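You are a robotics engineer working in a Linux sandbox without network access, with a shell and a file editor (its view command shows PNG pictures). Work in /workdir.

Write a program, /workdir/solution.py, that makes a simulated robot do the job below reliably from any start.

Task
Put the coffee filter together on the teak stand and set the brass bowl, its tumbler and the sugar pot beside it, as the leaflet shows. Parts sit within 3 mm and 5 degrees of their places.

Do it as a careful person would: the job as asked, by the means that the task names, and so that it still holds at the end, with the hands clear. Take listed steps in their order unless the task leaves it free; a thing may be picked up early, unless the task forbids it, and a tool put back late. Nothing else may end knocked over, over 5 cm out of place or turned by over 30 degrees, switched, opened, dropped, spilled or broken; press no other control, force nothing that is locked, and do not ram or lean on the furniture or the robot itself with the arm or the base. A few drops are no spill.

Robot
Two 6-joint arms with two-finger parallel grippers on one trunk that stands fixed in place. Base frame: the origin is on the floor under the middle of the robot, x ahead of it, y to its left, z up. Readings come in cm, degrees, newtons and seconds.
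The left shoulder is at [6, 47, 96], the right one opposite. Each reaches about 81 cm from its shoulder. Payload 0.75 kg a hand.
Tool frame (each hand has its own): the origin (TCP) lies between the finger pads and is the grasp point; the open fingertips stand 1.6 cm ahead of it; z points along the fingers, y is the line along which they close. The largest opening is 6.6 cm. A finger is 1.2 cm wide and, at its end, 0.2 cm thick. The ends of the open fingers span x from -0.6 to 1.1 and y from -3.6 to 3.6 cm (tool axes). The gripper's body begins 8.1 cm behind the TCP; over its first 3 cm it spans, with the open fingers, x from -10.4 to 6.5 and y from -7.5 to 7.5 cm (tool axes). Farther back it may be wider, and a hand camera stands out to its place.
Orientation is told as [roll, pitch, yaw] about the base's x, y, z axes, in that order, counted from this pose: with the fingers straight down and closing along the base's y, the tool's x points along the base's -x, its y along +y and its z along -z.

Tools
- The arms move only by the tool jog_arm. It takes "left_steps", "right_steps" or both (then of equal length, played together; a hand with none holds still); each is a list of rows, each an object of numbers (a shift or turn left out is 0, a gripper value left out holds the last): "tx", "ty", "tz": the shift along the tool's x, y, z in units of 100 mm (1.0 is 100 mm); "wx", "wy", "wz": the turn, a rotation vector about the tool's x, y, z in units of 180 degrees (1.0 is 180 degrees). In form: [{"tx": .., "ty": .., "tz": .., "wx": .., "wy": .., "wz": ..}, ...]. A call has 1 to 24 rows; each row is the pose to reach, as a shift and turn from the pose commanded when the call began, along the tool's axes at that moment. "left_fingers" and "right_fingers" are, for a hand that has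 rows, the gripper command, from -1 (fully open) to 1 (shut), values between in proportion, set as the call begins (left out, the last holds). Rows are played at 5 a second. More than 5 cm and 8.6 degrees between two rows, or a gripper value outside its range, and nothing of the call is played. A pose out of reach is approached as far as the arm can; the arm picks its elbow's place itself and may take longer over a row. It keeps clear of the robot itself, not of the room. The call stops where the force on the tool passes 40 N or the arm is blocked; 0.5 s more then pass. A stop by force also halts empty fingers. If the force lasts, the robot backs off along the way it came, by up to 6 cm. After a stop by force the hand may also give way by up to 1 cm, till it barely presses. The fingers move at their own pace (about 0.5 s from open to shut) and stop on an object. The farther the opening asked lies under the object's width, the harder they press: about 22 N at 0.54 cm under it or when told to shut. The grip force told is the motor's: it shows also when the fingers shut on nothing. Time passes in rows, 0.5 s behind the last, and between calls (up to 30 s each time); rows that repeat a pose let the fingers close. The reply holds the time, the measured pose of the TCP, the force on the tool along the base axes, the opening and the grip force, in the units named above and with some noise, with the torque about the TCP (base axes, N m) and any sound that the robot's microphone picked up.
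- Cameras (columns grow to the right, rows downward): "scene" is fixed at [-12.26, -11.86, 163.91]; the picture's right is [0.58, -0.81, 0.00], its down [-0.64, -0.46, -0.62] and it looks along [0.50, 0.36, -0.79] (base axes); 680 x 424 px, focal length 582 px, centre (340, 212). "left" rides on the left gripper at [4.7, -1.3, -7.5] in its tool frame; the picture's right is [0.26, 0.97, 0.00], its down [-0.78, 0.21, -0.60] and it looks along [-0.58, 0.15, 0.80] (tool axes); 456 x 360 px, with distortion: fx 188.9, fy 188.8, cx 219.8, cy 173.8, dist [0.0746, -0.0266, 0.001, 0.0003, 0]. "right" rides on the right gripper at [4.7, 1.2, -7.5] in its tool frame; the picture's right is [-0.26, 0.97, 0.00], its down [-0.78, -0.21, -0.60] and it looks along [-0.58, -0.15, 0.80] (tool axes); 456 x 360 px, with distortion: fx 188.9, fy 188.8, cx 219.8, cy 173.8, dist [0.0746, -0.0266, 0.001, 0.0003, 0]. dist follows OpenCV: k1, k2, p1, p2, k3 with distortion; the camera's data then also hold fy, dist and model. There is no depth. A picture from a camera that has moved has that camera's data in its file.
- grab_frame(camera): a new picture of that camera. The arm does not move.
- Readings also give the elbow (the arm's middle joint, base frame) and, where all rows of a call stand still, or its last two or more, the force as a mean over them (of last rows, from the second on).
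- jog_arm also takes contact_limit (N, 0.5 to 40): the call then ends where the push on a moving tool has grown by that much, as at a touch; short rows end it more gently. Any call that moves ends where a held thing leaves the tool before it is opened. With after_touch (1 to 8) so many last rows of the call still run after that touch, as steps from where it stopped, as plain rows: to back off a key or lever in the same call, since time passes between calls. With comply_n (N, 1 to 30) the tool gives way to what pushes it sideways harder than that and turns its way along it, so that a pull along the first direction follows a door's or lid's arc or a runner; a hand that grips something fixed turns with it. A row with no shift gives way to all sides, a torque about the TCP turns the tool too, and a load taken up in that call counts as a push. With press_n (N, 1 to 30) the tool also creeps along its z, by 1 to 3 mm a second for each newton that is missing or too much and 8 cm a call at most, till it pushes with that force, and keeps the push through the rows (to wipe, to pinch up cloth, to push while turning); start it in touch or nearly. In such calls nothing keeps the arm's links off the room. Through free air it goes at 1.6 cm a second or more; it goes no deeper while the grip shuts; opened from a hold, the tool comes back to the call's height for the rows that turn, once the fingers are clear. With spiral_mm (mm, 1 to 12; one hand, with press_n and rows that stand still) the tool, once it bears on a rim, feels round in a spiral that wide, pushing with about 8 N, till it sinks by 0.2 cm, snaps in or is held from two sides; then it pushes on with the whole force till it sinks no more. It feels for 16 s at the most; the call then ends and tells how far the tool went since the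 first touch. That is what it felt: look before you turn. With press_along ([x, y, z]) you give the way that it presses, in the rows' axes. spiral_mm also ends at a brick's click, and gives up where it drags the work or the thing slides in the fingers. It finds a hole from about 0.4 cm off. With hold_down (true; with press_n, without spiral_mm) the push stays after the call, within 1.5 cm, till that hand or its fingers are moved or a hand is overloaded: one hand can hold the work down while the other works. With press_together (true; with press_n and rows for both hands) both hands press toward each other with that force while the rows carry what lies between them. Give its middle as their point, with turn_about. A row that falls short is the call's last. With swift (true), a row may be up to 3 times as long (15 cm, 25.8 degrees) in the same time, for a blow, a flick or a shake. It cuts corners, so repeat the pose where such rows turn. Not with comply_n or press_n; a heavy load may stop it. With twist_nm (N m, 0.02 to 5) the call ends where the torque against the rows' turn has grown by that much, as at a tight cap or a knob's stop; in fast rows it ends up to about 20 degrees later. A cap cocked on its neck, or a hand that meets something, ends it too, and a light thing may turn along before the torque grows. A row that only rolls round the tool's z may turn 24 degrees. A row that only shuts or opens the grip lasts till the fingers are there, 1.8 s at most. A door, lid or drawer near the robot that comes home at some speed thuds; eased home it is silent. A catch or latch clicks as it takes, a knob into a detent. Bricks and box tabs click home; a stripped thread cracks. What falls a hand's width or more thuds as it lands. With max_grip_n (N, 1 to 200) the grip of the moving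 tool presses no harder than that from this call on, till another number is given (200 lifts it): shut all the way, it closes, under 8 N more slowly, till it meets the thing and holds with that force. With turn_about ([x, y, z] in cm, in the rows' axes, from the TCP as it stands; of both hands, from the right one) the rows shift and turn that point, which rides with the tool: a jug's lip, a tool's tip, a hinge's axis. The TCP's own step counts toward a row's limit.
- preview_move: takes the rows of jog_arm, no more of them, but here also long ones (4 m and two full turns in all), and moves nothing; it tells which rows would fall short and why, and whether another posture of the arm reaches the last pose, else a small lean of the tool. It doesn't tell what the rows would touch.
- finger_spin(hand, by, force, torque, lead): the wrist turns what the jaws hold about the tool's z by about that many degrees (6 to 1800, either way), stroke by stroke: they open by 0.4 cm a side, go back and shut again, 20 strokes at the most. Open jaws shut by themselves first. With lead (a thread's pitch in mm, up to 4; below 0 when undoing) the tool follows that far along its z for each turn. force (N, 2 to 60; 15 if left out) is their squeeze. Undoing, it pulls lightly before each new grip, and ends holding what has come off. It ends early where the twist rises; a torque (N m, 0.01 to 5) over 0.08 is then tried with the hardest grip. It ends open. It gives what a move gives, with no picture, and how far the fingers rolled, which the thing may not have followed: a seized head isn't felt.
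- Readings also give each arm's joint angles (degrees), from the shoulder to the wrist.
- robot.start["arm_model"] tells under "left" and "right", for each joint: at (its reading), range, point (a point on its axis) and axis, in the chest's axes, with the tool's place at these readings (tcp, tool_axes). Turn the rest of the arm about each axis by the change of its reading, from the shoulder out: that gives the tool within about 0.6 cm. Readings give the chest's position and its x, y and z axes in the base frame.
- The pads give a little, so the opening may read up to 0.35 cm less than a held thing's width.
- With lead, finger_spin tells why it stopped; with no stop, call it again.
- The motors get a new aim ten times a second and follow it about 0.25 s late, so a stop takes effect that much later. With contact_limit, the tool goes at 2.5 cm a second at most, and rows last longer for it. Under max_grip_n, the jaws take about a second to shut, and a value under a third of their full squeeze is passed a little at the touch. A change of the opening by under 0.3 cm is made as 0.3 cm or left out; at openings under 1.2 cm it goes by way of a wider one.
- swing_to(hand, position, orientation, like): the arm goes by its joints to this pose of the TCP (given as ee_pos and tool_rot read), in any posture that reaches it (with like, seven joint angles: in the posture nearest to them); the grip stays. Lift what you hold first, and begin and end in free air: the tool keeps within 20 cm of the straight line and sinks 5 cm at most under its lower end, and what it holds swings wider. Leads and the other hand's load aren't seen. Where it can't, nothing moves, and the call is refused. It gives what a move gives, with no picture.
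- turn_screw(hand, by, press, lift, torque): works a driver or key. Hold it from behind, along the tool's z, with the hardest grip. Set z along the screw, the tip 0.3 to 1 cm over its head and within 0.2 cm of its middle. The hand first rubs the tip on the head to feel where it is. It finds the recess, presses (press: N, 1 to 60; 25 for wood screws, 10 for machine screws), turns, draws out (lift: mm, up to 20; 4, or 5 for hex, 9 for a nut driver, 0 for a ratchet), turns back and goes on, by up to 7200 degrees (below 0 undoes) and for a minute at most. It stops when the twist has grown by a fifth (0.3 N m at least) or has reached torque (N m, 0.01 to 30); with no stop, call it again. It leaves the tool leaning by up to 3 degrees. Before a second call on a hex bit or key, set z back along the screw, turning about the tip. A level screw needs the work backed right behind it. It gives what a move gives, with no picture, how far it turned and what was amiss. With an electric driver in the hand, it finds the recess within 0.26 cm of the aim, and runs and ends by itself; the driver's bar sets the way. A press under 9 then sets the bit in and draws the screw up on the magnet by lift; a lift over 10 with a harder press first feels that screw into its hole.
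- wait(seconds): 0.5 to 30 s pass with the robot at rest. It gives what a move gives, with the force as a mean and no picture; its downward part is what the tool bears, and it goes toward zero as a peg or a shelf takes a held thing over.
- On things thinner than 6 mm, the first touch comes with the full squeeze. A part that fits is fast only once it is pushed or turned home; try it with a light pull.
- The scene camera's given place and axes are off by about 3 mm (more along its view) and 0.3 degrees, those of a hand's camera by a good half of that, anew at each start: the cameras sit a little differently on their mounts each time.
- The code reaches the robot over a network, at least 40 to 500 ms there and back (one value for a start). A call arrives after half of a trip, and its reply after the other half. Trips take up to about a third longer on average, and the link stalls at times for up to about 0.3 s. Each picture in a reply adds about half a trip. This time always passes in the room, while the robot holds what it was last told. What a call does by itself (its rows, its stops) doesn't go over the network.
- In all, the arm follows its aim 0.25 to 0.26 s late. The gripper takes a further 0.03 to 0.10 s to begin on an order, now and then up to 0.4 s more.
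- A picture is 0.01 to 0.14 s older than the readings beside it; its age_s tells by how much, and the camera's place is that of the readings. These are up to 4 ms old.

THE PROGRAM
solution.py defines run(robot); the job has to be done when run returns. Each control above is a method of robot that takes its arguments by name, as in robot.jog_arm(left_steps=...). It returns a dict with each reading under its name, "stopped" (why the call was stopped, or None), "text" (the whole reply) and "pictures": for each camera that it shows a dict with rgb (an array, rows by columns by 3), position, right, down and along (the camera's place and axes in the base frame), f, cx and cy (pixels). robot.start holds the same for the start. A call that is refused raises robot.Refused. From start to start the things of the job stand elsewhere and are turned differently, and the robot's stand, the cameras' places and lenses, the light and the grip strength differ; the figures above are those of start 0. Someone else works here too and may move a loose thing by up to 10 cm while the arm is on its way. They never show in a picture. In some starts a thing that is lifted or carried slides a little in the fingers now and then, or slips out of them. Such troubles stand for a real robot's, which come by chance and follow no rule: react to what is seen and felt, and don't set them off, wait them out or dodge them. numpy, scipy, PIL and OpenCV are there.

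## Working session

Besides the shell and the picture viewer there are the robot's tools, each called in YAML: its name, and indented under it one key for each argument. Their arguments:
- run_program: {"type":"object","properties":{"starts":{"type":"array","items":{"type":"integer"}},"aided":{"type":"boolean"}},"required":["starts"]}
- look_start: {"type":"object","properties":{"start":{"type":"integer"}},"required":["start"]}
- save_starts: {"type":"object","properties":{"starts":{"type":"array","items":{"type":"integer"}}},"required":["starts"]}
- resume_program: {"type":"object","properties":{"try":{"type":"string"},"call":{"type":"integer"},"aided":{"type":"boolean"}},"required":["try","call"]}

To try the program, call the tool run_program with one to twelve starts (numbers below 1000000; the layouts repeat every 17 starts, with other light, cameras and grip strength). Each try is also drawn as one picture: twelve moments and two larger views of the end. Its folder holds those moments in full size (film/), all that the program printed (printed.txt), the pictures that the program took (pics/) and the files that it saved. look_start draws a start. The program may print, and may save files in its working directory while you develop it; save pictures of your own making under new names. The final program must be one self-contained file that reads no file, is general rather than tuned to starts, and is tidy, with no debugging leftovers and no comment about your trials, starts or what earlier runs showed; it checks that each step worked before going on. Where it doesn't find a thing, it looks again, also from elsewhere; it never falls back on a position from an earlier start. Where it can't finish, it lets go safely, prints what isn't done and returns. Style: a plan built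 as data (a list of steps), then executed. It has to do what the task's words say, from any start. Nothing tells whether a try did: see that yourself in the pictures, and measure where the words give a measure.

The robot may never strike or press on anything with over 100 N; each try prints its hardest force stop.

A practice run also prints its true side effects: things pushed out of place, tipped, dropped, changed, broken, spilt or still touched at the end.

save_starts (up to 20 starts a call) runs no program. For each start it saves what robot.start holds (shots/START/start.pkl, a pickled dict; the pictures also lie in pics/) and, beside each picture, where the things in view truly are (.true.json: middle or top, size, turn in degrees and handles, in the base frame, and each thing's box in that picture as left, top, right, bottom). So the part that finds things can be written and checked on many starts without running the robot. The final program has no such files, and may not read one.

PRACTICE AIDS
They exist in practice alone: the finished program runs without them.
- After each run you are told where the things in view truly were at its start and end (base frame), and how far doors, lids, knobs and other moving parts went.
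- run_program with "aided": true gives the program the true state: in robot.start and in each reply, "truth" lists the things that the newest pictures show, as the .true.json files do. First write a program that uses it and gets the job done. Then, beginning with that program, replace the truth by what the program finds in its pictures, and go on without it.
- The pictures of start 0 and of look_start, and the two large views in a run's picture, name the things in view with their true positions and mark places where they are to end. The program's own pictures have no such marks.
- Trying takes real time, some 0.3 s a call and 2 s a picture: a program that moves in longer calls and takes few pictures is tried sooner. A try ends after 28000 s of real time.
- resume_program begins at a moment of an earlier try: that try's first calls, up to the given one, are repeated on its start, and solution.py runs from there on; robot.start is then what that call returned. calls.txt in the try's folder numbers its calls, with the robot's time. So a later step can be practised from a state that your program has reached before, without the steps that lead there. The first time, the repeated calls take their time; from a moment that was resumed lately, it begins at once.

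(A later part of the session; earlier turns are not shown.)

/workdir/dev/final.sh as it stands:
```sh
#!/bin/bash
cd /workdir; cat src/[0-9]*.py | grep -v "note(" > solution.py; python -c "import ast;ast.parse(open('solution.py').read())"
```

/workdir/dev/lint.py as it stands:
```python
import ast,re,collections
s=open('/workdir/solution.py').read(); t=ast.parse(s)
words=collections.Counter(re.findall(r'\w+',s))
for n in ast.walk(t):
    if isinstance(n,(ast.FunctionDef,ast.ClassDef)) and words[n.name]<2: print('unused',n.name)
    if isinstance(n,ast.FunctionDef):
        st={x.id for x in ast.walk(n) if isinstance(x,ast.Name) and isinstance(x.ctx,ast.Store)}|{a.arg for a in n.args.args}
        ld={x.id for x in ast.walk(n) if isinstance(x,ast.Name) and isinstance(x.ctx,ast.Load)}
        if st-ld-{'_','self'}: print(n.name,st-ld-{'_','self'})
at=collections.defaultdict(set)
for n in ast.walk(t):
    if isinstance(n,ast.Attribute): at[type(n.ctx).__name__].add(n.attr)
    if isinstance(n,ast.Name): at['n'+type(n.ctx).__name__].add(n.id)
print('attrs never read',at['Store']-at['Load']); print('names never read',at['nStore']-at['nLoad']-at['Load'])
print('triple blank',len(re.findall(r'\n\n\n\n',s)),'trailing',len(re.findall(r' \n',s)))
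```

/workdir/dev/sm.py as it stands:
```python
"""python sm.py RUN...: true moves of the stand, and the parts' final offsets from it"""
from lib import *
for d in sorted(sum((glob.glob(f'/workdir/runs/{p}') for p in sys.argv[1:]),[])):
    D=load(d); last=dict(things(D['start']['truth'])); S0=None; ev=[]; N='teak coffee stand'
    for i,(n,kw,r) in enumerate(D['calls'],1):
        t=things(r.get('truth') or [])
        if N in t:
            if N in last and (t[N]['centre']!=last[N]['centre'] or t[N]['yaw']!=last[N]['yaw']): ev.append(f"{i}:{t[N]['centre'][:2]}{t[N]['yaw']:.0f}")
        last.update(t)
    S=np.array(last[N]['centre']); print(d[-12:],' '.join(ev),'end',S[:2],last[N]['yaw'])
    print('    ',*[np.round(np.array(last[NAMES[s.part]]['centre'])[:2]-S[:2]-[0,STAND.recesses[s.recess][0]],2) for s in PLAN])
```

run_program:
  starts: [228,224,230,227]
  aided: true

```text
start 228: the program ran to its end; ended at 393 s after 290 calls; force stops 0; side effects: none; picture: runs/031_start228/film.png
truly, at the start (base frame, cm): empty lower pot middle [43.3, 22.5, 79.0], turned -170.0 degrees; upper coffee pot middle [34.0, 20.8, 79.6], turned -90.0 degrees; coffee plunger middle [33.0, 13.3, 78.0], turned -4.0 degrees; filter lid middle [33.6, 3.7, 77.3], turned -83.0 degrees; brass bowl middle [45.7, -18.2, 78.0], turned -93.0 degrees; brass tumbler middle [34.5, -7.3, 79.7], turned -82.0 degrees; sugar pot middle [32.7, -15.9, 78.1], turned 88.0 degrees; tomato ketchup bottle flip lid middle [57.5, 5.0, 96.0], turned to -0.0 degrees (shut 0.0, open 150.0); cucumber round middle [35.8, -29.2, 77.5], turned 52.0 degrees; teak coffee stand middle [45.5, 2.3, 76.9], turned -90.0 degrees; tomato round middle [43.2, -33.0, 77.6], turned 134.0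 degrees; small steel dip bowl middle [56.2, -15.0, 77.8], turned 90.0 degrees; tomato ketchup bottle middle [57.5, 5.0, 85.8], turned 82.0 degrees; dial middle [56.0, 18.0, 80.8], turned to 0.0 degrees (shut 0.0, open 355.0); cucumber round middle [35.8, -36.7, 77.5], turned 115.0 degrees; kitchen timer middle [56.0, 18.0, 77.7], turned 90.0 degrees
truly, at the end (base frame, cm): empty lower pot middle [45.5, 11.9, 80.0], turned 147.0 degrees; upper coffee pot middle [45.5, 12.0, 85.6], turned -132.0 degrees; filter lid middle [45.5, 11.9, 89.6], turned -95.0 degrees; brass bowl middle [45.5, 2.2, 79.0], turned -93.0 degrees; brass tumbler middle [45.6, 2.2, 81.1], turned -110.0 degrees; sugar pot middle [45.5, -7.3, 79.1], turned 114.0 degrees; leaflet middle [39.4, 48.5, 89.3], turned -90.0 degrees; cucumber round middle [35.8, -44.2, 77.5], turned -11.0 degrees; cucumber round middle [35.8, -36.7, 77.5], turned 115.0 degrees; cucumber round middle [35.8, -51.8, 77.5], turned 139.0 degrees; pale wooden board middle [39.5, -40.5, 76.6], turned -90.0 degrees; cucumber round middle [35.8, -29.2, 77.5], turned 52.0 degrees; tomato round middle [43.2, -40.5, 77.6], turned 6.0 degrees; tomato round middle [43.2, -48.0, 77.6], turned -83.0 degrees; tomato round middle [43.2, -33.0, 77.6], turned 134.0 degrees
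truly, parts that move: tomato ketchup bottle flip lid turns from 0 (shut) to 150 (open) degrees: -0 at the start, -0 to -0 on the way, -0 at the end; dial turns from 0 (shut) to 355 (open) degrees: 0 at the start, 0 to 0 on the way, 0 at the end; lunch box lid turns from 0 (shut) to 105 (open) degrees: -0 at the start, -0 to -0 on the way, -0 at the end
All parts are in their places.

start 224: the program ran to its end; ended at 515 s after 300 calls; force stops 0; side effects: none; picture: runs/031_start224/film.png
truly, at the start (base frame, cm): empty lower pot middle [50.2, 36.7, 79.0], turned -81.0 degrees; upper coffee pot middle [39.0, 35.8, 79.6], turned -90.0 degrees; coffee plunger middle [36.8, 26.0, 78.0], turned -170.0 degrees; filter lid middle [39.0, 18.1, 77.3], turned -90.0 degrees; brass bowl middle [50.0, -2.7, 78.0], turned -90.0 degrees; brass tumbler middle [37.0, 9.7, 79.7], turned -80.0 degrees; sugar pot middle [39.4, 0.4, 78.1], turned 96.0 degrees; cucumber round middle [40.8, -14.2, 77.5], turned 52.0 degrees; tomato ketchup bottle flip lid middle [62.5, 20.0, 96.0], turned to -0.0 degrees (shut 0.0, open 150.0); tomato round middle [48.2, -18.0, 77.6], turned 134.0 degrees; cucumber round middle [40.8, -21.7, 77.5], turned 115.0 degrees; dial middle [61.0, 33.0, 80.8], turned to 0.0 degrees (shut 0.0, open 355.0); teak coffee stand middle [50.5, 17.3, 76.9], turned -90.0 degrees; leaflet middle [44.3, 63.5, 89.3], turned -90.0 degrees; kitchen timer middle [61.0, 33.0, 77.7], turned 90.0 degrees; small steel dip bowl middle [61.2, 0.0, 77.8], turned 90.0 degrees
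truly, at the end (base frame, cm): filter lid middle [50.6, 26.9, 89.6], turned -95.0 degrees; brass bowl middle [50.5, 17.2, 79.0], turned -11.0 degrees; brass tumbler middle [50.5, 17.2, 81.1], turned -117.0 degrees; sugar pot middle [50.4, 7.7, 79.1], turned 125.0 degrees; cucumber round middle [40.8, -36.8, 77.5], turned 139.0 degrees; leaflet middle [44.3, 63.5, 89.3], turned -90.0 degrees; cucumber round middle [40.8, -29.2, 77.5], turned -11.0 degrees; tomato round middle [48.2, -32.9, 77.6], turned -83.0 degrees; cucumber round middle [40.8, -21.7, 77.5], turned 115.0 degrees; pale wooden board middle [44.5, -25.5, 76.6], turned -90.0 degrees; tomato round middle [48.2, -25.5, 77.6], turned 6.0 degrees; tomato ketchup bottle flip lid middle [62.5, 20.0, 96.0], turned to -0.0 degrees (shut 0.0, open 150.0)
truly, parts that move: tomato ketchup bottle flip lid turns from 0 (shut) to 150 (open) degrees: -0 at the start, -0 to -0 on the way, -0 at the end; dial turns from 0 (shut) to 355 (open) degrees: 0 at the start, 0 to 0 on the way, 0 at the end; lunch box lid turns from 0 (shut) to 105 (open) degrees: -0 at the start, -0 to -0 on the way, -0 at the end
All parts are in their places.

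start 230: the program ran to its end; ended at 638 s after 333 calls; force stops 0; side effects: none; picture: runs/031_start230/film.png
truly, at the start (base frame, cm): empty lower pot middle [44.5, 30.8, 79.0], turned -90.0 degrees; upper coffee pot middle [30.5, 31.7, 79.6], turned 30.0 degrees; coffee plunger middle [33.1, 21.7, 78.0], turned -99.0 degrees; filter lid middle [31.9, 11.7, 77.3], turned -95.0 degrees; brass bowl middle [45.4, -9.3, 78.0], turned 90.0 degrees; brass tumbler middle [32.6, 1.3, 79.7], turned -83.0 degrees; sugar pot middle [32.2, -11.5, 78.1], turned -175.0 degrees; tomato ketchup bottle flip lid middle [57.5, 15.0, 96.0], turned to -0.0 degrees (shut 0.0, open 150.0); cucumber round middle [35.8, -19.2, 77.5], turned 52.0 degrees; tomato ketchup bottle middle [57.5, 15.0, 85.8], turned 82.0 degrees; dial middle [56.0, 28.0, 80.8], turned to 0.0 degrees (shut 0.0, open 355.0); teak coffee stand middle [45.5, 12.3, 76.9], turned -90.0 degrees; cucumber round middle [35.8, -26.7, 77.5], turned 115.0 degrees; tomato round middle [43.2, -23.0, 77.6], turned 134.0 degrees; kitchen timer middle [56.0, 28.0, 77.7], turned 90.0 degrees; small steel dip bowl middle [56.2, -5.0, 77.8], turned 90.0 degrees
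truly, at the end (base frame, cm): empty lower pot middle [45.5, 21.8, 80.0], turned -133.0 degrees; upper coffee pot middle [45.5, 21.8, 85.6], turned -13.0 degrees; filter lid middle [45.4, 21.8, 89.6], turned -118.0 degrees; brass bowl middle [45.4, 12.3, 79.0], turned 131.0 degrees; brass tumbler middle [45.5, 12.2, 81.1], turned -105.0 degrees; sugar pot middle [45.5, 2.7, 79.1], turned -143.0 degrees; leaflet middle [39.3, 58.5, 89.3], turned -90.0 degrees; cucumber round middle [35.8, -41.8, 77.5], turned 139.0 degrees; cucumber round middle [35.8, -34.2, 77.5], turned -11.0 degrees; tomato round middle [43.2, -38.0, 77.6], turned -83.0 degrees; cucumber round middle [35.8, -26.7, 77.5], turned 115.0 degrees; pale wooden board middle [39.5, -30.5, 76.6], turned -90.0 degrees; tomato round middle [43.2, -30.5, 77.6], turned 6.0 degrees; cucumber round middle [35.8, -19.2, 77.5], turned 52.0 degrees; tomato round middle [43.2, -23.0, 77.6], turned 134.0 degrees; tomato ketchup bottle flip lid middle [57.5, 15.0, 96.0], turned to -0.0 degrees (shut 0.0, open 150.0)
truly, parts that move: tomato ketchup bottle flip lid turns from 0 (shut) to 150 (open) degrees: -0 at the start, -0 to -0 on the way, -0 at the end; dial turns from 0 (shut) to 355 (open) degrees: 0 at the start, 0 to 0 on the way, 0 at the end; lunch box lid turns from 0 (shut) to 105 (open) degrees: -0 at the start, -0 to -0 on the way, -0 at the end
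Setback: the plunger is not where it was
All parts are in their places.

start 227: the program ran to its end; ended at 670 s after 384 calls; force stops 0; side effects: none; picture: runs/031_start227/film.png
truly, at the start (base frame, cm): empty lower pot middle [44.5, 20.8, 79.0], turned -90.0 degrees; upper coffee pot middle [34.1, 20.3, 79.6], turned -86.0 degrees; coffee plunger middle [32.4, 11.0, 78.0], turned -99.0 degrees; filter lid middle [31.8, 1.2, 77.3], turned -98.0 degrees; brass bowl middle [45.2, -18.3, 78.0], turned -90.0 degrees; brass tumbler middle [31.7, -8.8, 79.7], turned -87.0 degrees; sugar pot middle [31.2, -20.6, 78.1], turned -76.0 degrees; cucumber round middle [35.8, -29.3, 77.5], turned 52.0 degrees; tomato ketchup bottle flip lid middle [57.5, 5.0, 96.0], turned to -0.0 degrees (shut 0.0, open 150.0); tomato round middle [43.2, -33.0, 77.6], turned 134.0 degrees; cucumber round middle [35.8, -36.8, 77.5], turned 115.0 degrees; teak coffee stand middle [45.5, 2.3, 76.9], turned -90.0 degrees; tomato ketchup bottle middle [57.5, 5.0, 85.8], turned 82.0 degrees; small steel dip bowl middle [56.2, -15.0, 77.8], turned 90.0 degrees; dial middle [56.0, 18.0, 80.8], turned to 0.0 degrees (shut 0.0, open 355.0); tomato round middle [43.2, -40.5, 77.6], turned 6.0 degrees
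truly, at the end (base frame, cm): empty lower pot middle [45.5, 11.9, 80.0], turned -134.0 degrees; upper coffee pot middle [45.4, 11.9, 85.6], turned -150.0 degrees; filter lid middle [45.5, 11.9, 89.6], turned -112.0 degrees; brass bowl middle [45.5, 2.3, 79.0], turned -96.0 degrees; brass tumbler middle [45.5, 2.3, 81.1], turned -114.0 degrees; sugar pot middle [45.5, -7.2, 79.1], turned -59.0 degrees; leaflet middle [39.4, 48.5, 89.3], turned -90.0 degrees; cucumber round middle [35.8, -44.2, 77.5], turned -11.0 degrees; cucumber round middle [35.8, -36.8, 77.5], turned 115.0 degrees; cucumber round middle [35.8, -51.8, 77.5], turned 139.0 degrees; cucumber round middle [35.8, -29.3, 77.5], turned 52.0 degrees; pale wooden board middle [39.5, -40.5, 76.6], turned -90.0 degrees; tomato round middle [43.2, -40.5, 77.6], turned 6.0 degrees; tomato round middle [43.2, -48.0, 77.6], turned -83.0 degrees; tomato round middle [43.2, -33.0, 77.6], turned 134.0 degrees
truly, parts that move: tomato ketchup bottle flip lid turns from 0 (shut) to 150 (open) degrees: -0 at the start, -0 to -0 on the way, -0 at the end; dial turns from 0 (shut) to 355 (open) degrees: 0 at the start, 0 to 0 on the way, 0 at the end; lunch box lid turns from 0 (shut) to 105 (open) degrees: -0 at the start, -0 to -0 on the way, -0 at the end
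Setback: the brass bowl has slipped out
Setback: the right arm was stopped: stopped in row 6 (right hand): the held thing left the tool; the commanded pose is now the measured one
All parts are in their places.
```

```bash
cd /workdir; export OMP_NUM_THREADS=1 OPENBLAS_NUM_THREADS=1; python dev/sm.py '031_*'; grep -c "seat \[" runs/031_*/notes.txt; grep -n -B6 -A14 SETBACK runs/031_start227/notes.txt | cut -c1-200
```

```text
031_start224 223:[50.6, 17.3]-90 287:[50.5, 17.3]-90 end [50.5 17.3] -90.0
     [ 0.1 -0. ] [ 0. -0.] [-0.1 -0. ] [ 0.1 -0. ] [ 0.  -0.1] [ 0.  -0.1] [-0.1 -0. ]
031_start227  end [45.5  2.3] -90.0
     [0. 0.] [-0.1  0. ] [-0.1  0. ] [0. 0.] [0. 0.] [0. 0.] [0.  0.1]
031_start228  end [45.5  2.3] -90.0
     [0. 0.] [0.  0.1] [0.  0.1] [0. 0.] [ 0.  -0.1] [ 0.1 -0.1] [0. 0.]
031_start230 307:[45.4, 12.3]-90 309:[45.5, 12.3]-90 318:[45.4, 12.2]-90 end [45.4 12.2] -90.0
     [0.1 0. ] [0.1 0. ] [ 0.1 -0.1] [0. 0.] [0.  0.1] [0.1 0. ] [0.1 0.1]
runs/031_start224/notes.txt:9
runs/031_start227/notes.txt:8
runs/031_start228/notes.txt:8
runs/031_start230/notes.txt:10
54-175 sight lid 0.7035546 [43.95 11.04 88.4 ] 0.08 0.13
55-175    off [ 0.1  -0.01  0.15] [ 0.12 -0.03  0.15] 0.08
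56-175 grasp brass bowl 1.81 right 3.9 [ 42.73 -22.42  79.08  14.   -15.   -40.  ]
57-180 sight brass bowl 0.78785545 [ 44.45 -18.95  76.  ] 0.0 0.44
58-182 sight brass bowl 0.74450934 [ 44.45 -18.94  76.  ] 0.0 0.01
59-190 load brass 0.59/126 teak  0.00/0 [ 44.34 -18.82  77.77] 1.94 [1.22 2.93 3.48] 0.47
60:193 SETBACK the brass bowl has slipped out
61-197 inspect brass bowl True -0.097816914
62-216 survey 4 []
63-216   fallen? [ 44.67 -16.33  76.  ] 0.68 t1 h144 | 0.67 t1 h144 | 0.67 t1 h152 | 0.67 t1 h151
64-216 grasp brass bowl 1.73 right 3.9 [ 44.19 -19.65  79.23  13.45 -11.1  -10.06]
65-221 sight brass bowl 0.6413078 [ 44.51 -15.86  75.95] 0.97 0.29
66-223 sight brass bowl 0.6666814 [ 44.58 -15.78  75.9 ] 0.78 0.11
67-231 load brass 0.55/125 teak  0.50/12 [ 44.46 -15.79  77.63] 0.61 [0.99 2.81 3.73] 0.48
68-244 load brass 0.65/128 teak  0.63/71 [43.83  1.19 79.05] 0.64 [1.   2.8  3.72] 0.48
69-246 load brass 0.68/125 teak  0.57/77 [44.15  1.38 78.23] 0.29 [1.   2.8  3.71] 0.48
70-252 load brass 0.62/125 teak  0.69/58 [44.19  1.56 77.09] 0.75 [1.   2.81 3.73] 0.48
71-252 seat [0. 0. 0.]
72-252    off [-0.05  0.07  0.09] [-0.05  0.07  0.09] 0.75
73-255 sight brass bowl 0.60582167 [44.27  1.56 77.01] 0.52 0.11
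74-255    off [0.08 0.06 0.01] [0.08 0.06 0.01] 0.52
--
84-290 sight brass tumbler 0.6981897 [44.34  1.55 77.39] 0.24 0.06
85-290    off [ 0.11  0.04 -0.01] [ 0.01  0.   -0.01] 0.24
86-290 grasp sugar pot 1.45 right 2.8 [ 30.27 -22.    78.87   0.   -15.     0.  ]
87-292 sight sugar pot 0.67086005 [ 30.48 -21.81  76.  ] 0.0 0.52
88-294 sight sugar pot 0.63544863 [ 30.46 -21.8   76.  ] 0.0 0.02
89-300 load sugar 0.53/93 teak  0.00/0 [ 30.5  -21.76  77.98] 0.34 [0.85 0.01 2.76] 5.06
90:306 SETBACK the right arm was stopped: stopped in row 6 (right hand): the held thing left the tool; the commanded pose is now the measured one
91-310 inspect sugar pot True -0.06580671
92-332 survey 4 []
93-332   fallen? [ 33.67 -17.33  76.  ] 0.59 t4 h61 | 0.59 t4 h56 | 0.59 t4 h55 | 0.59 t4 h59
94-332 grasp sugar pot 1.35 right 2.8 [ 34.03 -17.5   78.96  -2.75 -12.74  11.33]
95-337 sight sugar pot 0.6975697 [ 33.85 -17.58  76.02] 0.32 0.23
96-339 sight sugar pot 0.6818026 [ 33.87 -17.56  75.98] 0.37 0.05
97-347 load sugar 0.52/93 teak  0.66/37 [ 34.2  -17.5   77.93] 0.62 [ 0.97 -0.01  2.66] 5.07
98-358 load sugar 0.67/93 teak  0.63/73 [44.24 -8.15 79.12] 0.45 [0.99 0.01 2.65] 5.07
99-361 load sugar 0.70/93 teak  0.65/69 [44.44 -8.04 78.29] 0.16 [0.99 0.02 2.65] 5.07
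100-369 load sugar 0.60/93 teak  0.58/68 [44.45 -7.97 77.  ] 0.21 [0.99 0.01 2.65] 5.07
101-369 seat [0. 0. 0.]
102-369    off [0.02 0.15 0.  ] [0.02 0.15 0.  ] 0.21
103-372 sight sugar pot 0.61988235 [44.47 -7.99 77.01] 0.33 0.03
104-372    off [0.02 0.12 0.01] [0.02 0.12 0.01] 0.33
```

View /workdir/runs/031_start227/film.png

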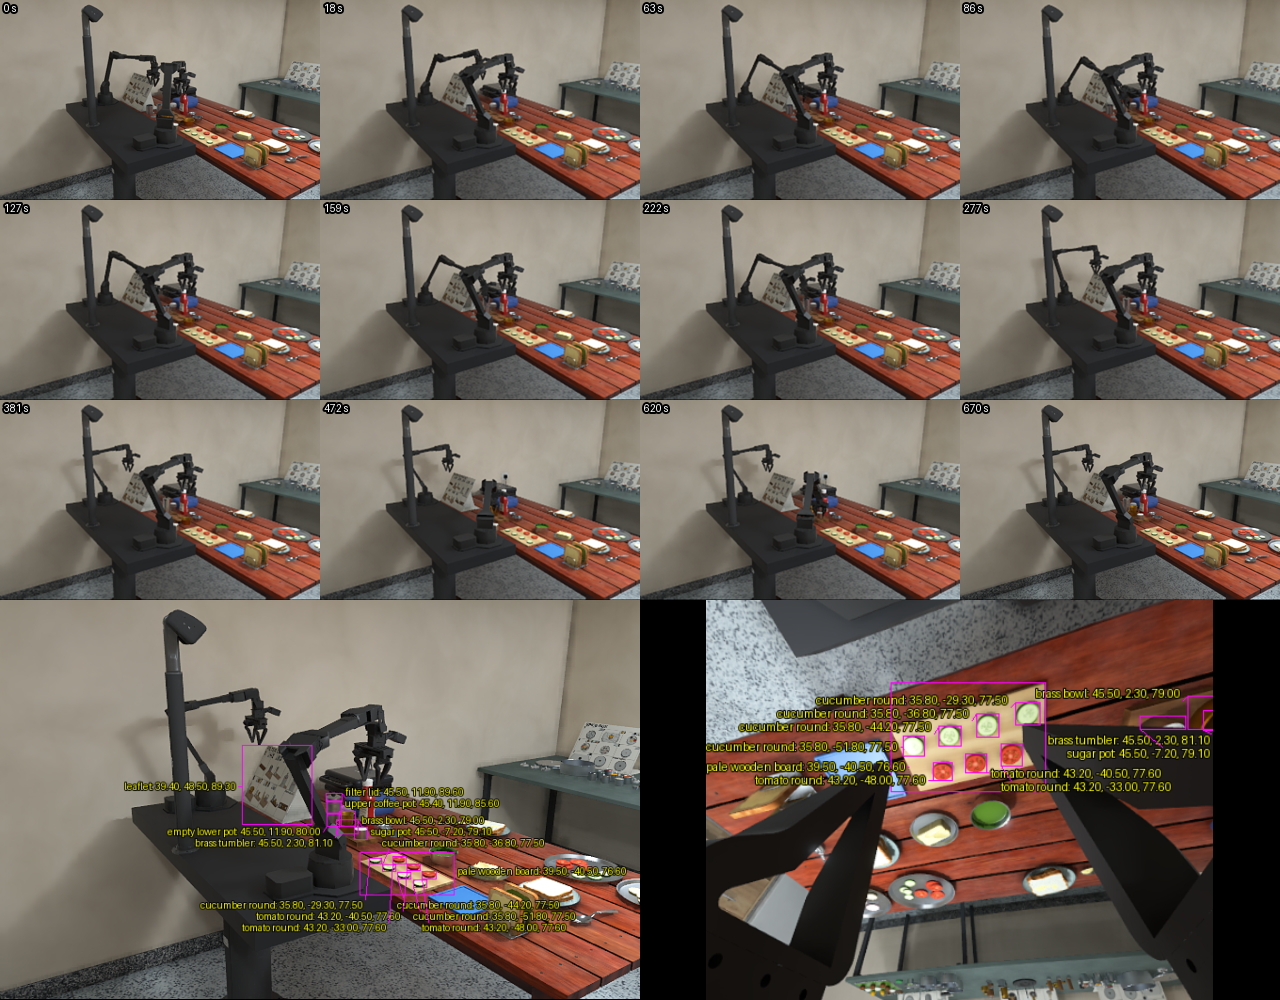

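```bash
cd /workdir; rm -rf dev/src_v7; cp -r src dev/src_v7; dev/final.sh; python dev/lint.py; wc -l solution.py; grep -n -i -E "truth|note\(|open\(|pickle|start [0-9]|debug|trial run" solution.py; md5sum solution.py; sed -n 1,390p solution.py
```

```text
unused run
edges {'eye', 'held'}
hides {'margin', 'eye'}
edges {'eye', 'held'}
leans {'grip'}
edges {'held'}
edges {'eye', 'held'}
attrs never read set()
names never read {'_'}
triple blank 0 trailing 0
1708 solution.py
d8664ceacf1bcf135a9655d7fbf4939e  solution.py
"""Put the coffee filter together on its stand and set bowl, tumbler and sugar pot beside it.

The stand is the reference for everything: each picture of it tells where the camera, and so
the soft arm, truly is.  Parts are found by colour and outline, measured by fitting their edges,
measured again in the hand, and lowered into their seats in small corrected moves.
Lengths are in cm, angles in degrees, places in the base frame.
"""
import copy
import itertools
import operator
from collections import Counter, namedtuple
from contextlib import suppress
from functools import partial

import cv2
import numpy as np
from scipy.linalg import block_diag
from scipy.ndimage import gaussian_filter1d
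from scipy.spatial.transform import Rotation

TABLE = 76.0
WIDE_OPEN = 6.6
HOVER = 5.5
HEADROOM = 1.2
FINGERTIP = 1.6
UP = np.array([0.0, 0.0, 1.0])
FINGERS_DOWN = np.diag([-1.0, 1.0, -1.0])


class Trouble(Exception):
    """Something did not work out; the step may be tried again."""


# ---------------------------------------------------------------------------------- geometry

def turn(degrees):
    """Rotation matrices of rotation vectors."""
    flat = Rotation.from_rotvec(np.radians(degrees).reshape(-1, 3))
    return flat.as_matrix().reshape(np.shape(degrees) + (3,))


def angles(rotation):
    """Rotation vectors of rotation matrices."""
    flat = Rotation.from_matrix(rotation.reshape(-1, 3, 3))
    return np.degrees(flat.as_rotvec()).reshape(rotation.shape[:-1])


def frame(place, rotation=np.eye(3)):
    matrix = np.zeros(np.broadcast_shapes(np.shape(place)[:-1], rotation.shape[:-2]) + (4, 4))
    matrix[..., :3, :3], matrix[..., :3, 3], matrix[..., 3, 3] = rotation, place, 1
    return matrix


def nudge(step):
    """The frame of a shift and a rotation vector."""
    return frame(step[..., :3], turn(step[..., 3:6]))


def step_of(matrix):
    return np.concatenate([matrix[..., :3, 3], angles(matrix[..., :3, :3])], -1)


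def inverse(matrix):
    return np.linalg.inv(matrix)


def carry(matrix, points):
    """Points of a frame, told in the frame around it."""
    return points @ np.swapaxes(matrix[..., :3, :3], -1, -2) + matrix[..., None, :3, 3]


def tool_frame(pose):
    """The frame of [x, y, z, roll, pitch, yaw], as the robot counts these."""
    pose = np.asarray(pose, float)
    flat = Rotation.from_euler('xyz', pose[..., 3:].reshape(-1, 3), degrees=True)
    return frame(pose[..., :3], flat.as_matrix().reshape(pose.shape[:-1] + (3, 3)) @ FINGERS_DOWN)


def tool_pose(matrix):
    flat = Rotation.from_matrix(matrix[..., :3, :3].reshape(-1, 3, 3) @ FINGERS_DOWN)
    places = matrix[..., :3, 3]
    return np.concatenate([places, flat.as_euler('xyz', degrees=True).reshape(places.shape)], -1)


def wound(poses, yaw):
    """The same poses with their yaws counted to within half a turn of this one."""
    return poses + np.multiply.outer(np.round((yaw - poses[..., 5]) / 360), [0, 0, 0, 0, 0, 360])


def length(vectors):
    return np.linalg.norm(vectors, axis=-1)


def unit(vectors):
    return vectors / (length(vectors)[..., None] + 1e-12)


def tilt_of(matrix):
    return np.degrees(np.arccos(np.clip(matrix[..., 2, 2], -1, 1)))


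def raised(poses, height):
    return poses + np.multiply.outer(height, [0, 0, 1, 0, 0, 0])


def bearing(vectors):
    return np.degrees(np.arctan2(vectors[..., 1], vectors[..., 0]))


def flat_on_table(matrix):
    return frame(np.r_[matrix[:2, 3], TABLE], turn(UP * bearing(matrix[:3, 0])))


def ring(radius, z, count=72, centre=(0, 0)):
    """A closed anticlockwise polygon."""
    angle = np.linspace(0, 2 * np.pi, count + 1)
    return np.c_[centre[0] + radius * np.cos(angle), centre[1] + radius * np.sin(angle),
                 np.full(count + 1, z)]


# ------------------------------------------------------------------------------------ things

class Shape:
    """Something that can be fitted to a picture; eyes and points are told in its own frame."""

    def edges(self, eye, held):
        """Pairs of a polyline and a sign: 1 if it is brighter to its left, -1 if darker, or 0."""
        raise NotImplementedError

    def hides(self, points, eye, margin):
        return np.zeros(len(points), bool)


class Stand(Shape):
    name = 'teak stand'
    corner = half_depth, half_width, height = 5.0, 14.0, 1.8
    recesses = {'left': (9.6, 3.1), 'middle': (0.0, 3.58), 'right': (-9.6, 2.78)}

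    def edges(self, eye, held):
        corners = np.array([[-1, -1, 1], [1, -1, 1], [1, 1, 1], [-1, 1, 1]]) * self.corner
        sides = [(np.linspace(start, end, int(2.2 * length(end - start))), 1)
                 for start, end in zip(corners, np.roll(corners, -1, 0))]
        return sides + [(ring(radius, self.height - 0.05, 60, (0, y)), -1)
                        for y, radius in self.recesses.values()]


class Grip:
    """How a part is held: by its outside, knob or wall, which is `width` wide, at a height on
    the part and `depth` behind the fingertips, the hand leaning by no more than `lean`.

    Fingers that are rolled by `roll` touch a wall under its lip too.
    """
    PLAY = {'outside': [0.25, 0.04, 0.25, 0.4, 2, 0.4], 'knob': [0.2, 0.05, 0.2, 1.2, 2, 1.2],
            'wall': [0.25, 0.15, 0.25, 3, 3, 2]}

    def __init__(self, kind, width, height, depth=FINGERTIP, roll=0, lean=40):
        self.kind, self.width, self.height = kind, width, height
        self.depth, self.roll, self.lean = depth, roll, lean
        self.contact, self.play = np.array([0.28, 0, FINGERTIP - depth]), self.PLAY[kind]
        lip, self.sides = (depth / 4, (-1, 1)) if kind == 'wall' else (0, (0,))
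        self.gape, self.slack = np.minimum(width + lip + np.array([2.0, 1.1]), WIDE_OPEN)

    def fits(self, opening):
        return -min(0.4, self.width / 2) < opening - self.width < 0.4

    def slides(self, hold, down):
        """The frames that a part may pass through on its way out of the fingers.

        A pinched wall swings round as its lip nears the fingertips, until it hangs by the lip.
        """
        down = unit(down * [1, 0, 1])
        if self.kind != 'wall':
            return frame(np.outer(np.arange(0.7, 3.6, 0.7), down)) @ hold
        left = np.r_[np.arange(self.depth - 0.7, 1, -0.7), 0.8, 0.45, 0.25, 0.12, 0.02]
        swing = np.degrees(np.arctan(0.45 / left) - np.arctan(0.45 / self.depth))
        swing = turn(np.outer(swing, np.cross([0, np.sign(hold[1, 3]), 0], down)))
        lips = self.contact + np.outer(self.depth - left, down)
        return frame(lips, swing) @ frame(-self.contact) @ hold

    def before_fingers(self, points, side):
        """For points of a part held on this side of the TCP: which finger can't hide them."""
        if self.kind == 'wall':
            return np.tile([side > 0, side < 0], (len(points), 1))
        return np.tile((points[:, 2:] > self.height) | (self.kind == 'outside'), 2)


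class Turned(Shape):
    """A round shape whose `profile` lists (radius, height), with its grips, the best first."""

    def __init__(self, name, colour, grips, profile):
        self.name, self.colour, self.grips = name, colour, grips
        self.profile = np.array(profile, float)
        self.radius, self.height = self.profile.max(0)
        self.hull = np.vstack([ring(radius, z, 8) for radius, z in profile])
        self.middle = self.height / 2 * UP

    def distance(self, points):
        """How far points are from the cylinder around it."""
        x, y, z = np.moveaxis(points - self.middle, -1, 0)
        return np.hypot(np.maximum(0, np.hypot(x, y) - self.radius),
                        np.maximum(0, np.abs(z) - self.height / 2))

    def tipped(self, tilt, axis):
        """Its frame when it is tilted about a level axis and just touches the level 0."""
        cos, sin = np.cos(np.radians(tilt)), np.sin(np.radians(tilt))
        return frame(UP * (self.profile @ [sin, -cos]).max(), turn(tilt * np.asarray(axis)))

    def resting(self, place, tilt, heading, spread):
        """It as a body that rests with its middle over a place, tilted towards a heading."""
        pose = self.tipped(tilt, turn(heading * UP)[:, 1])
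        middle = carry(pose, self.middle[None])[0]
        return Body(self, frame(place - middle * [1, 1, 0]) @ pose, spread, place + middle * UP)


class Part(Turned):
    """An upright part, which is recognised where its likeness is at least `sure`.

    `rings` lists (radius, height, bead, sign), where a bead is the radius of a rolled edge,
    negative for its inner outline; `held_rings` show instead where it mirrors the fingers.  One
    sees in down to `floor`.  `lying` tells the tilt at which it comes to rest if it falls over,
    and how it is gripped then.
    """

    def __init__(self, name, colour, sure, grips, profile, rings, held_rings=None, floor=np.inf,
                 lying=None):
        super().__init__(name, colour, grips, profile)
        self.sure, self.floor = sure, floor
        self.rings, self.held_rings = rings, held_rings or rings
        self.toppled = lying and Toppled(self, *lying)
        self.discs = np.vstack([np.linspace(low, high, 2 + int(high[1] - low[1]))
                                for low, high in zip(profile, profile[1:])])

    def leans(self, grip):
        """The angles between its axis and the fingers that may serve for a grip."""
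        return range(10, -grip.lean - 1, -5)

    def clearance(self, grip):
        """How far the hand must rise from a grip to be clear of the part."""
        return self.height - grip.height + grip.depth + 0.8

    def edges(self, eye, held):
        lines = []
        for radius, z, bead, sign in self.held_rings if held else self.rings:
            line = ring(radius, z, int(12 + 22 * radius))
            outward = np.cross(np.cross(UP, line), eye - line)
            lines.append((line + bead * unit(outward), sign))
        return lines

    def hides(self, points, eye, margin):
        radius, z = self.discs.T
        rise = eye[2] - points[:, 2:]
        share = (z - points[:, 2:]) / np.where(np.abs(rise) < 1e-6, 1e-6, rise)
        crossing = points[:, None, :2] + share[..., None] * (eye - points)[:, None, :2]
        beyond = length(crossing) - radius
        between = (z > points[:, 2:] + 0.3) & (share > 0) & (share < 1)
        looks_in = (points[:, 2] > self.floor) & ~(between & (beyond > -0.3)).any(1)
        return (between & (beyond < margin)).any(1) & ~looks_in


class Toppled(Turned):
    """A part that has fallen over, and shows its outline and the near halves of its rims."""

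    def __init__(self, part, tilt, grip):
        super().__init__(part.name, 'brass' if part.colour == 'brass' else 'steel', [grip],
                         part.profile)
        self.tilt = tilt

    def leans(self, grip):
        return np.outer([-1, 1], self.tilt + np.arange(-60, 11, 10)).ravel()

    def clearance(self, grip):
        return grip.width / 2 + grip.depth + 0.8

    def edges(self, eye, held):
        lines = [ring(radius, z, int(6 + 15 * radius)) for radius, z in self.profile]
        for low, high in zip(self.profile, self.profile[1:]):
            (radius, z), (flare, rise) = low, high - low
            if rise > 0.5:
                wall = np.linspace(low, high, int(3 * rise) + 3)[1:]
                cos = np.clip((radius + flare / rise * (eye[2] - z)) / length(eye[:2]), -1, 1)
                for angle in np.arctan2(eye[1], eye[0]) + np.arccos(cos) * np.array([-1, 1]):
                    lines.append(wall[:, [0, 0, 1]] * [np.cos(angle), np.sin(angle), 1])
        return [(line, 0) for line in lines]

    def hides(self, points, eye, margin):
        rays = points + np.multiply.outer(np.geomspace(0.1, 10, 40), unit(eye - points))
        radius = np.interp(rays[..., 2], *self.profile.T[::-1], left=-1, right=-1)
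        return (length(rays[..., :2]) < radius + margin).any(0)


class Fingers(Shape):
    """The two fingers at an opening, in the tool's frame."""
    outline = np.array([[[1.9, 2.225, -3.4], [0.845, 0.263, 1.6]],
                        [[0.8, 0.024, 1.6], [-0.2, 0.024, 1.6]],
                        [[-0.103, 0.012, 1.6], [-2.555, 0.664, -5.4]],
                        [[0.027, 0.254, -0.8], [-1.445, 0.645, -5.0]]])
    blade = np.array([[0.82, 0, 1.6], [0.85, 0.26, 1.6], [-0.15, 0, 1.6], [-0.15, 0.26, 1.6],
                      [2.2, 0.6, -5], [2.25, 2.85, -5], [-2.7, 0.7, -5.8], [-2.7, 2.9, -5.8]])
    root = np.array([[x, y, z] for y in (0, 2.9) for x, z in (
        (2.3, -4.4), (2.9, -5.2), (2.9, -6.2), (-1.3, -5.8), (-1.3, -8.5), (2, -8))])

    def __init__(self, opening):
        self.opening = opening

    def on_side(self, points, side):
        return (points + [0, self.opening / 2, 0]) * [1, side, 1]

    def edges(self, eye, held):
        return [(np.linspace(*self.on_side(edge, side), count)[2:-1], -side) for side in (-1, 1)
                for edge, count in zip(self.outline, (30, 16, 30, 20))]

    def hulls(self, side):
        return [self.on_side(hull, side) for hull in (self.blade, self.root)]


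class Body:
    """A shape at a pose that is known to within a spread of shifts, and of turns about a pivot."""

    def __init__(self, shape, pose, spread, pivot=None):
        self.shape, self.pose, self.spread, self.pivot = shape, pose, spread, pivot

    @property
    def place(self):
        return self.pose[:3, 3]

    def distance(self, points):
        return self.shape.distance(carry(inverse(self.pose), points))

    def moved(self, step):
        pivot = self.place if self.pivot is None else self.pivot
        return frame(pivot) @ nudge(step) @ frame(-pivot) @ self.pose


class Load(Body):
    """A part in the hand, in the tool's frame; `match` tells how well it showed there at first."""

    def __init__(self, shape, grip, hold):
        super().__init__(shape, hold, grip.play, grip.contact)
        self.grip, self.grasped, self.match = grip, hold, 1.0
        self.clearance = shape.clearance(grip)


STAND = Stand()
LOWER_POT = Part('lower pot', 'steel', 0.6,
                 [Grip('outside', 5.8, 3.4, lean=25), Grip('outside', 5.8, 4.6)],
                 profile=[(2.9, 0), (2.9, 6.0)],
                 rings=[(2.82, 5.92, 0.06, 1), (2.67, 5.92, -0.06, -1), (2.88, 0.08, 0, 1)],
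                 lying=(90, Grip('outside', 5.6, 3.0)))
UPPER_POT = Part('upper pot', 'dark', 0.6,
                 [Grip('outside', 5.8, 4.6, lean=25), Grip('outside', 5.8, 5.8)],
                 profile=[(2.5, 0), (2.5, 1.0), (2.9, 1.01), (2.9, 7.2)],
                 rings=[(2.79, 7.15, 0.06, 1), (2.63, 7.15, -0.06, -1)], floor=2.5,
                 lying=(90, Grip('outside', 5.6, 4.0)))
PLUNGER = Part('plunger', 'steel', 0.8, [Grip('knob', 1.2, 3.4, depth=1.1)],
               profile=[(2.45, 0), (2.45, 0.25), (0.2, 0.26), (0.2, 2.8), (0.6, 2.81), (0.6, 3.95)],
               rings=[(2.41, 0.25, 0.05, 1), (0.5, 3.75, 0.17, 0)],
               held_rings=[(2.41, 0.25, 0.05, 1), (0.56, 3.95, 0, 1)],
               lying=(117, Grip('knob', 1.2, 3.4, depth=0.35)))
LID = Part('lid', 'steel', 0.7, [Grip('knob', 1.7, 2.2, depth=0.5)],
           profile=[(3.17, 0), (3.1, 1.15), (0.85, 1.5), (0.85, 2.7)],
           rings=[(3.0, 1.23, 0.05, 1), (3.07, 0.33, 0.08, 1)],
           lying=(145, Grip('outside', 6.3, 0.5, depth=0.6)))
BOWL = Part('brass bowl', 'brass', 0.6, [Grip('wall', 0.55, 3.9, depth=2.55, roll=14, lean=30)],
            profile=[(3.35, 0), (3.95, 3.8), (4.4, 3.81), (4.4, 4.0)],
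            rings=[(4.4, 4.0, 0, 1), (3.86, 3.97, 0, 0), (3.4, 0.1, 0, 0)])
TUMBLER = Part('brass tumbler', 'brass', 0.6, [Grip('wall', 0.5, 7.3, depth=3.1, roll=6, lean=15),
                                               Grip('wall', 0.55, 7.3, depth=2.1, roll=12)],
               profile=[(2.05, 0), (2.8, 7.2), (3.2, 7.21), (3.2, 7.4)],
               rings=[(3.2, 7.4, 0, 1), (2.73, 7.38, 0, 0), (2.05, 0.04, 0, 0)],
               lying=(81, Grip('outside', 4.7, 4.3)))
SUGAR_POT = Part('sugar pot', 'white', 0.8, [Grip('outside', 5.2, 2.8)],
                 profile=[(2.6, 0), (2.6, 4.2)],
                 rings=[(2.48, 4.19, 0.1, 1), (2.58, 0.15, 0, 1)],
                 lying=(90, Grip('outside', 5.0, 2.3)))

# Each step sets a part into a recess of the stand, or onto the `seat` that stands in that recess.
# Its foot ends `level` above the table and is guided for the last `depth` of the way down.
Step = namedtuple('Step', 'part recess seat level depth')
PLAN = [Step(LOWER_POT, 'left', None, level=1.0, depth=0.8),
        Step(UPPER_POT, 'left', LOWER_POT, level=6.0, depth=1.0),
        Step(PLUNGER, 'left', UPPER_POT, level=9.0, depth=4.2),
        Step(LID, 'left', UPPER_POT, level=12.25, depth=0.95),
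        Step(BOWL, 'middle', None, level=1.0, depth=0.8),
        Step(TUMBLER, 'middle', BOWL, level=1.4, depth=0.0),
        Step(SUGAR_POT, 'right', None, level=1.0, depth=0.8)]


# ------------------------------------------------------------------------------------ vision

class Picture:
```

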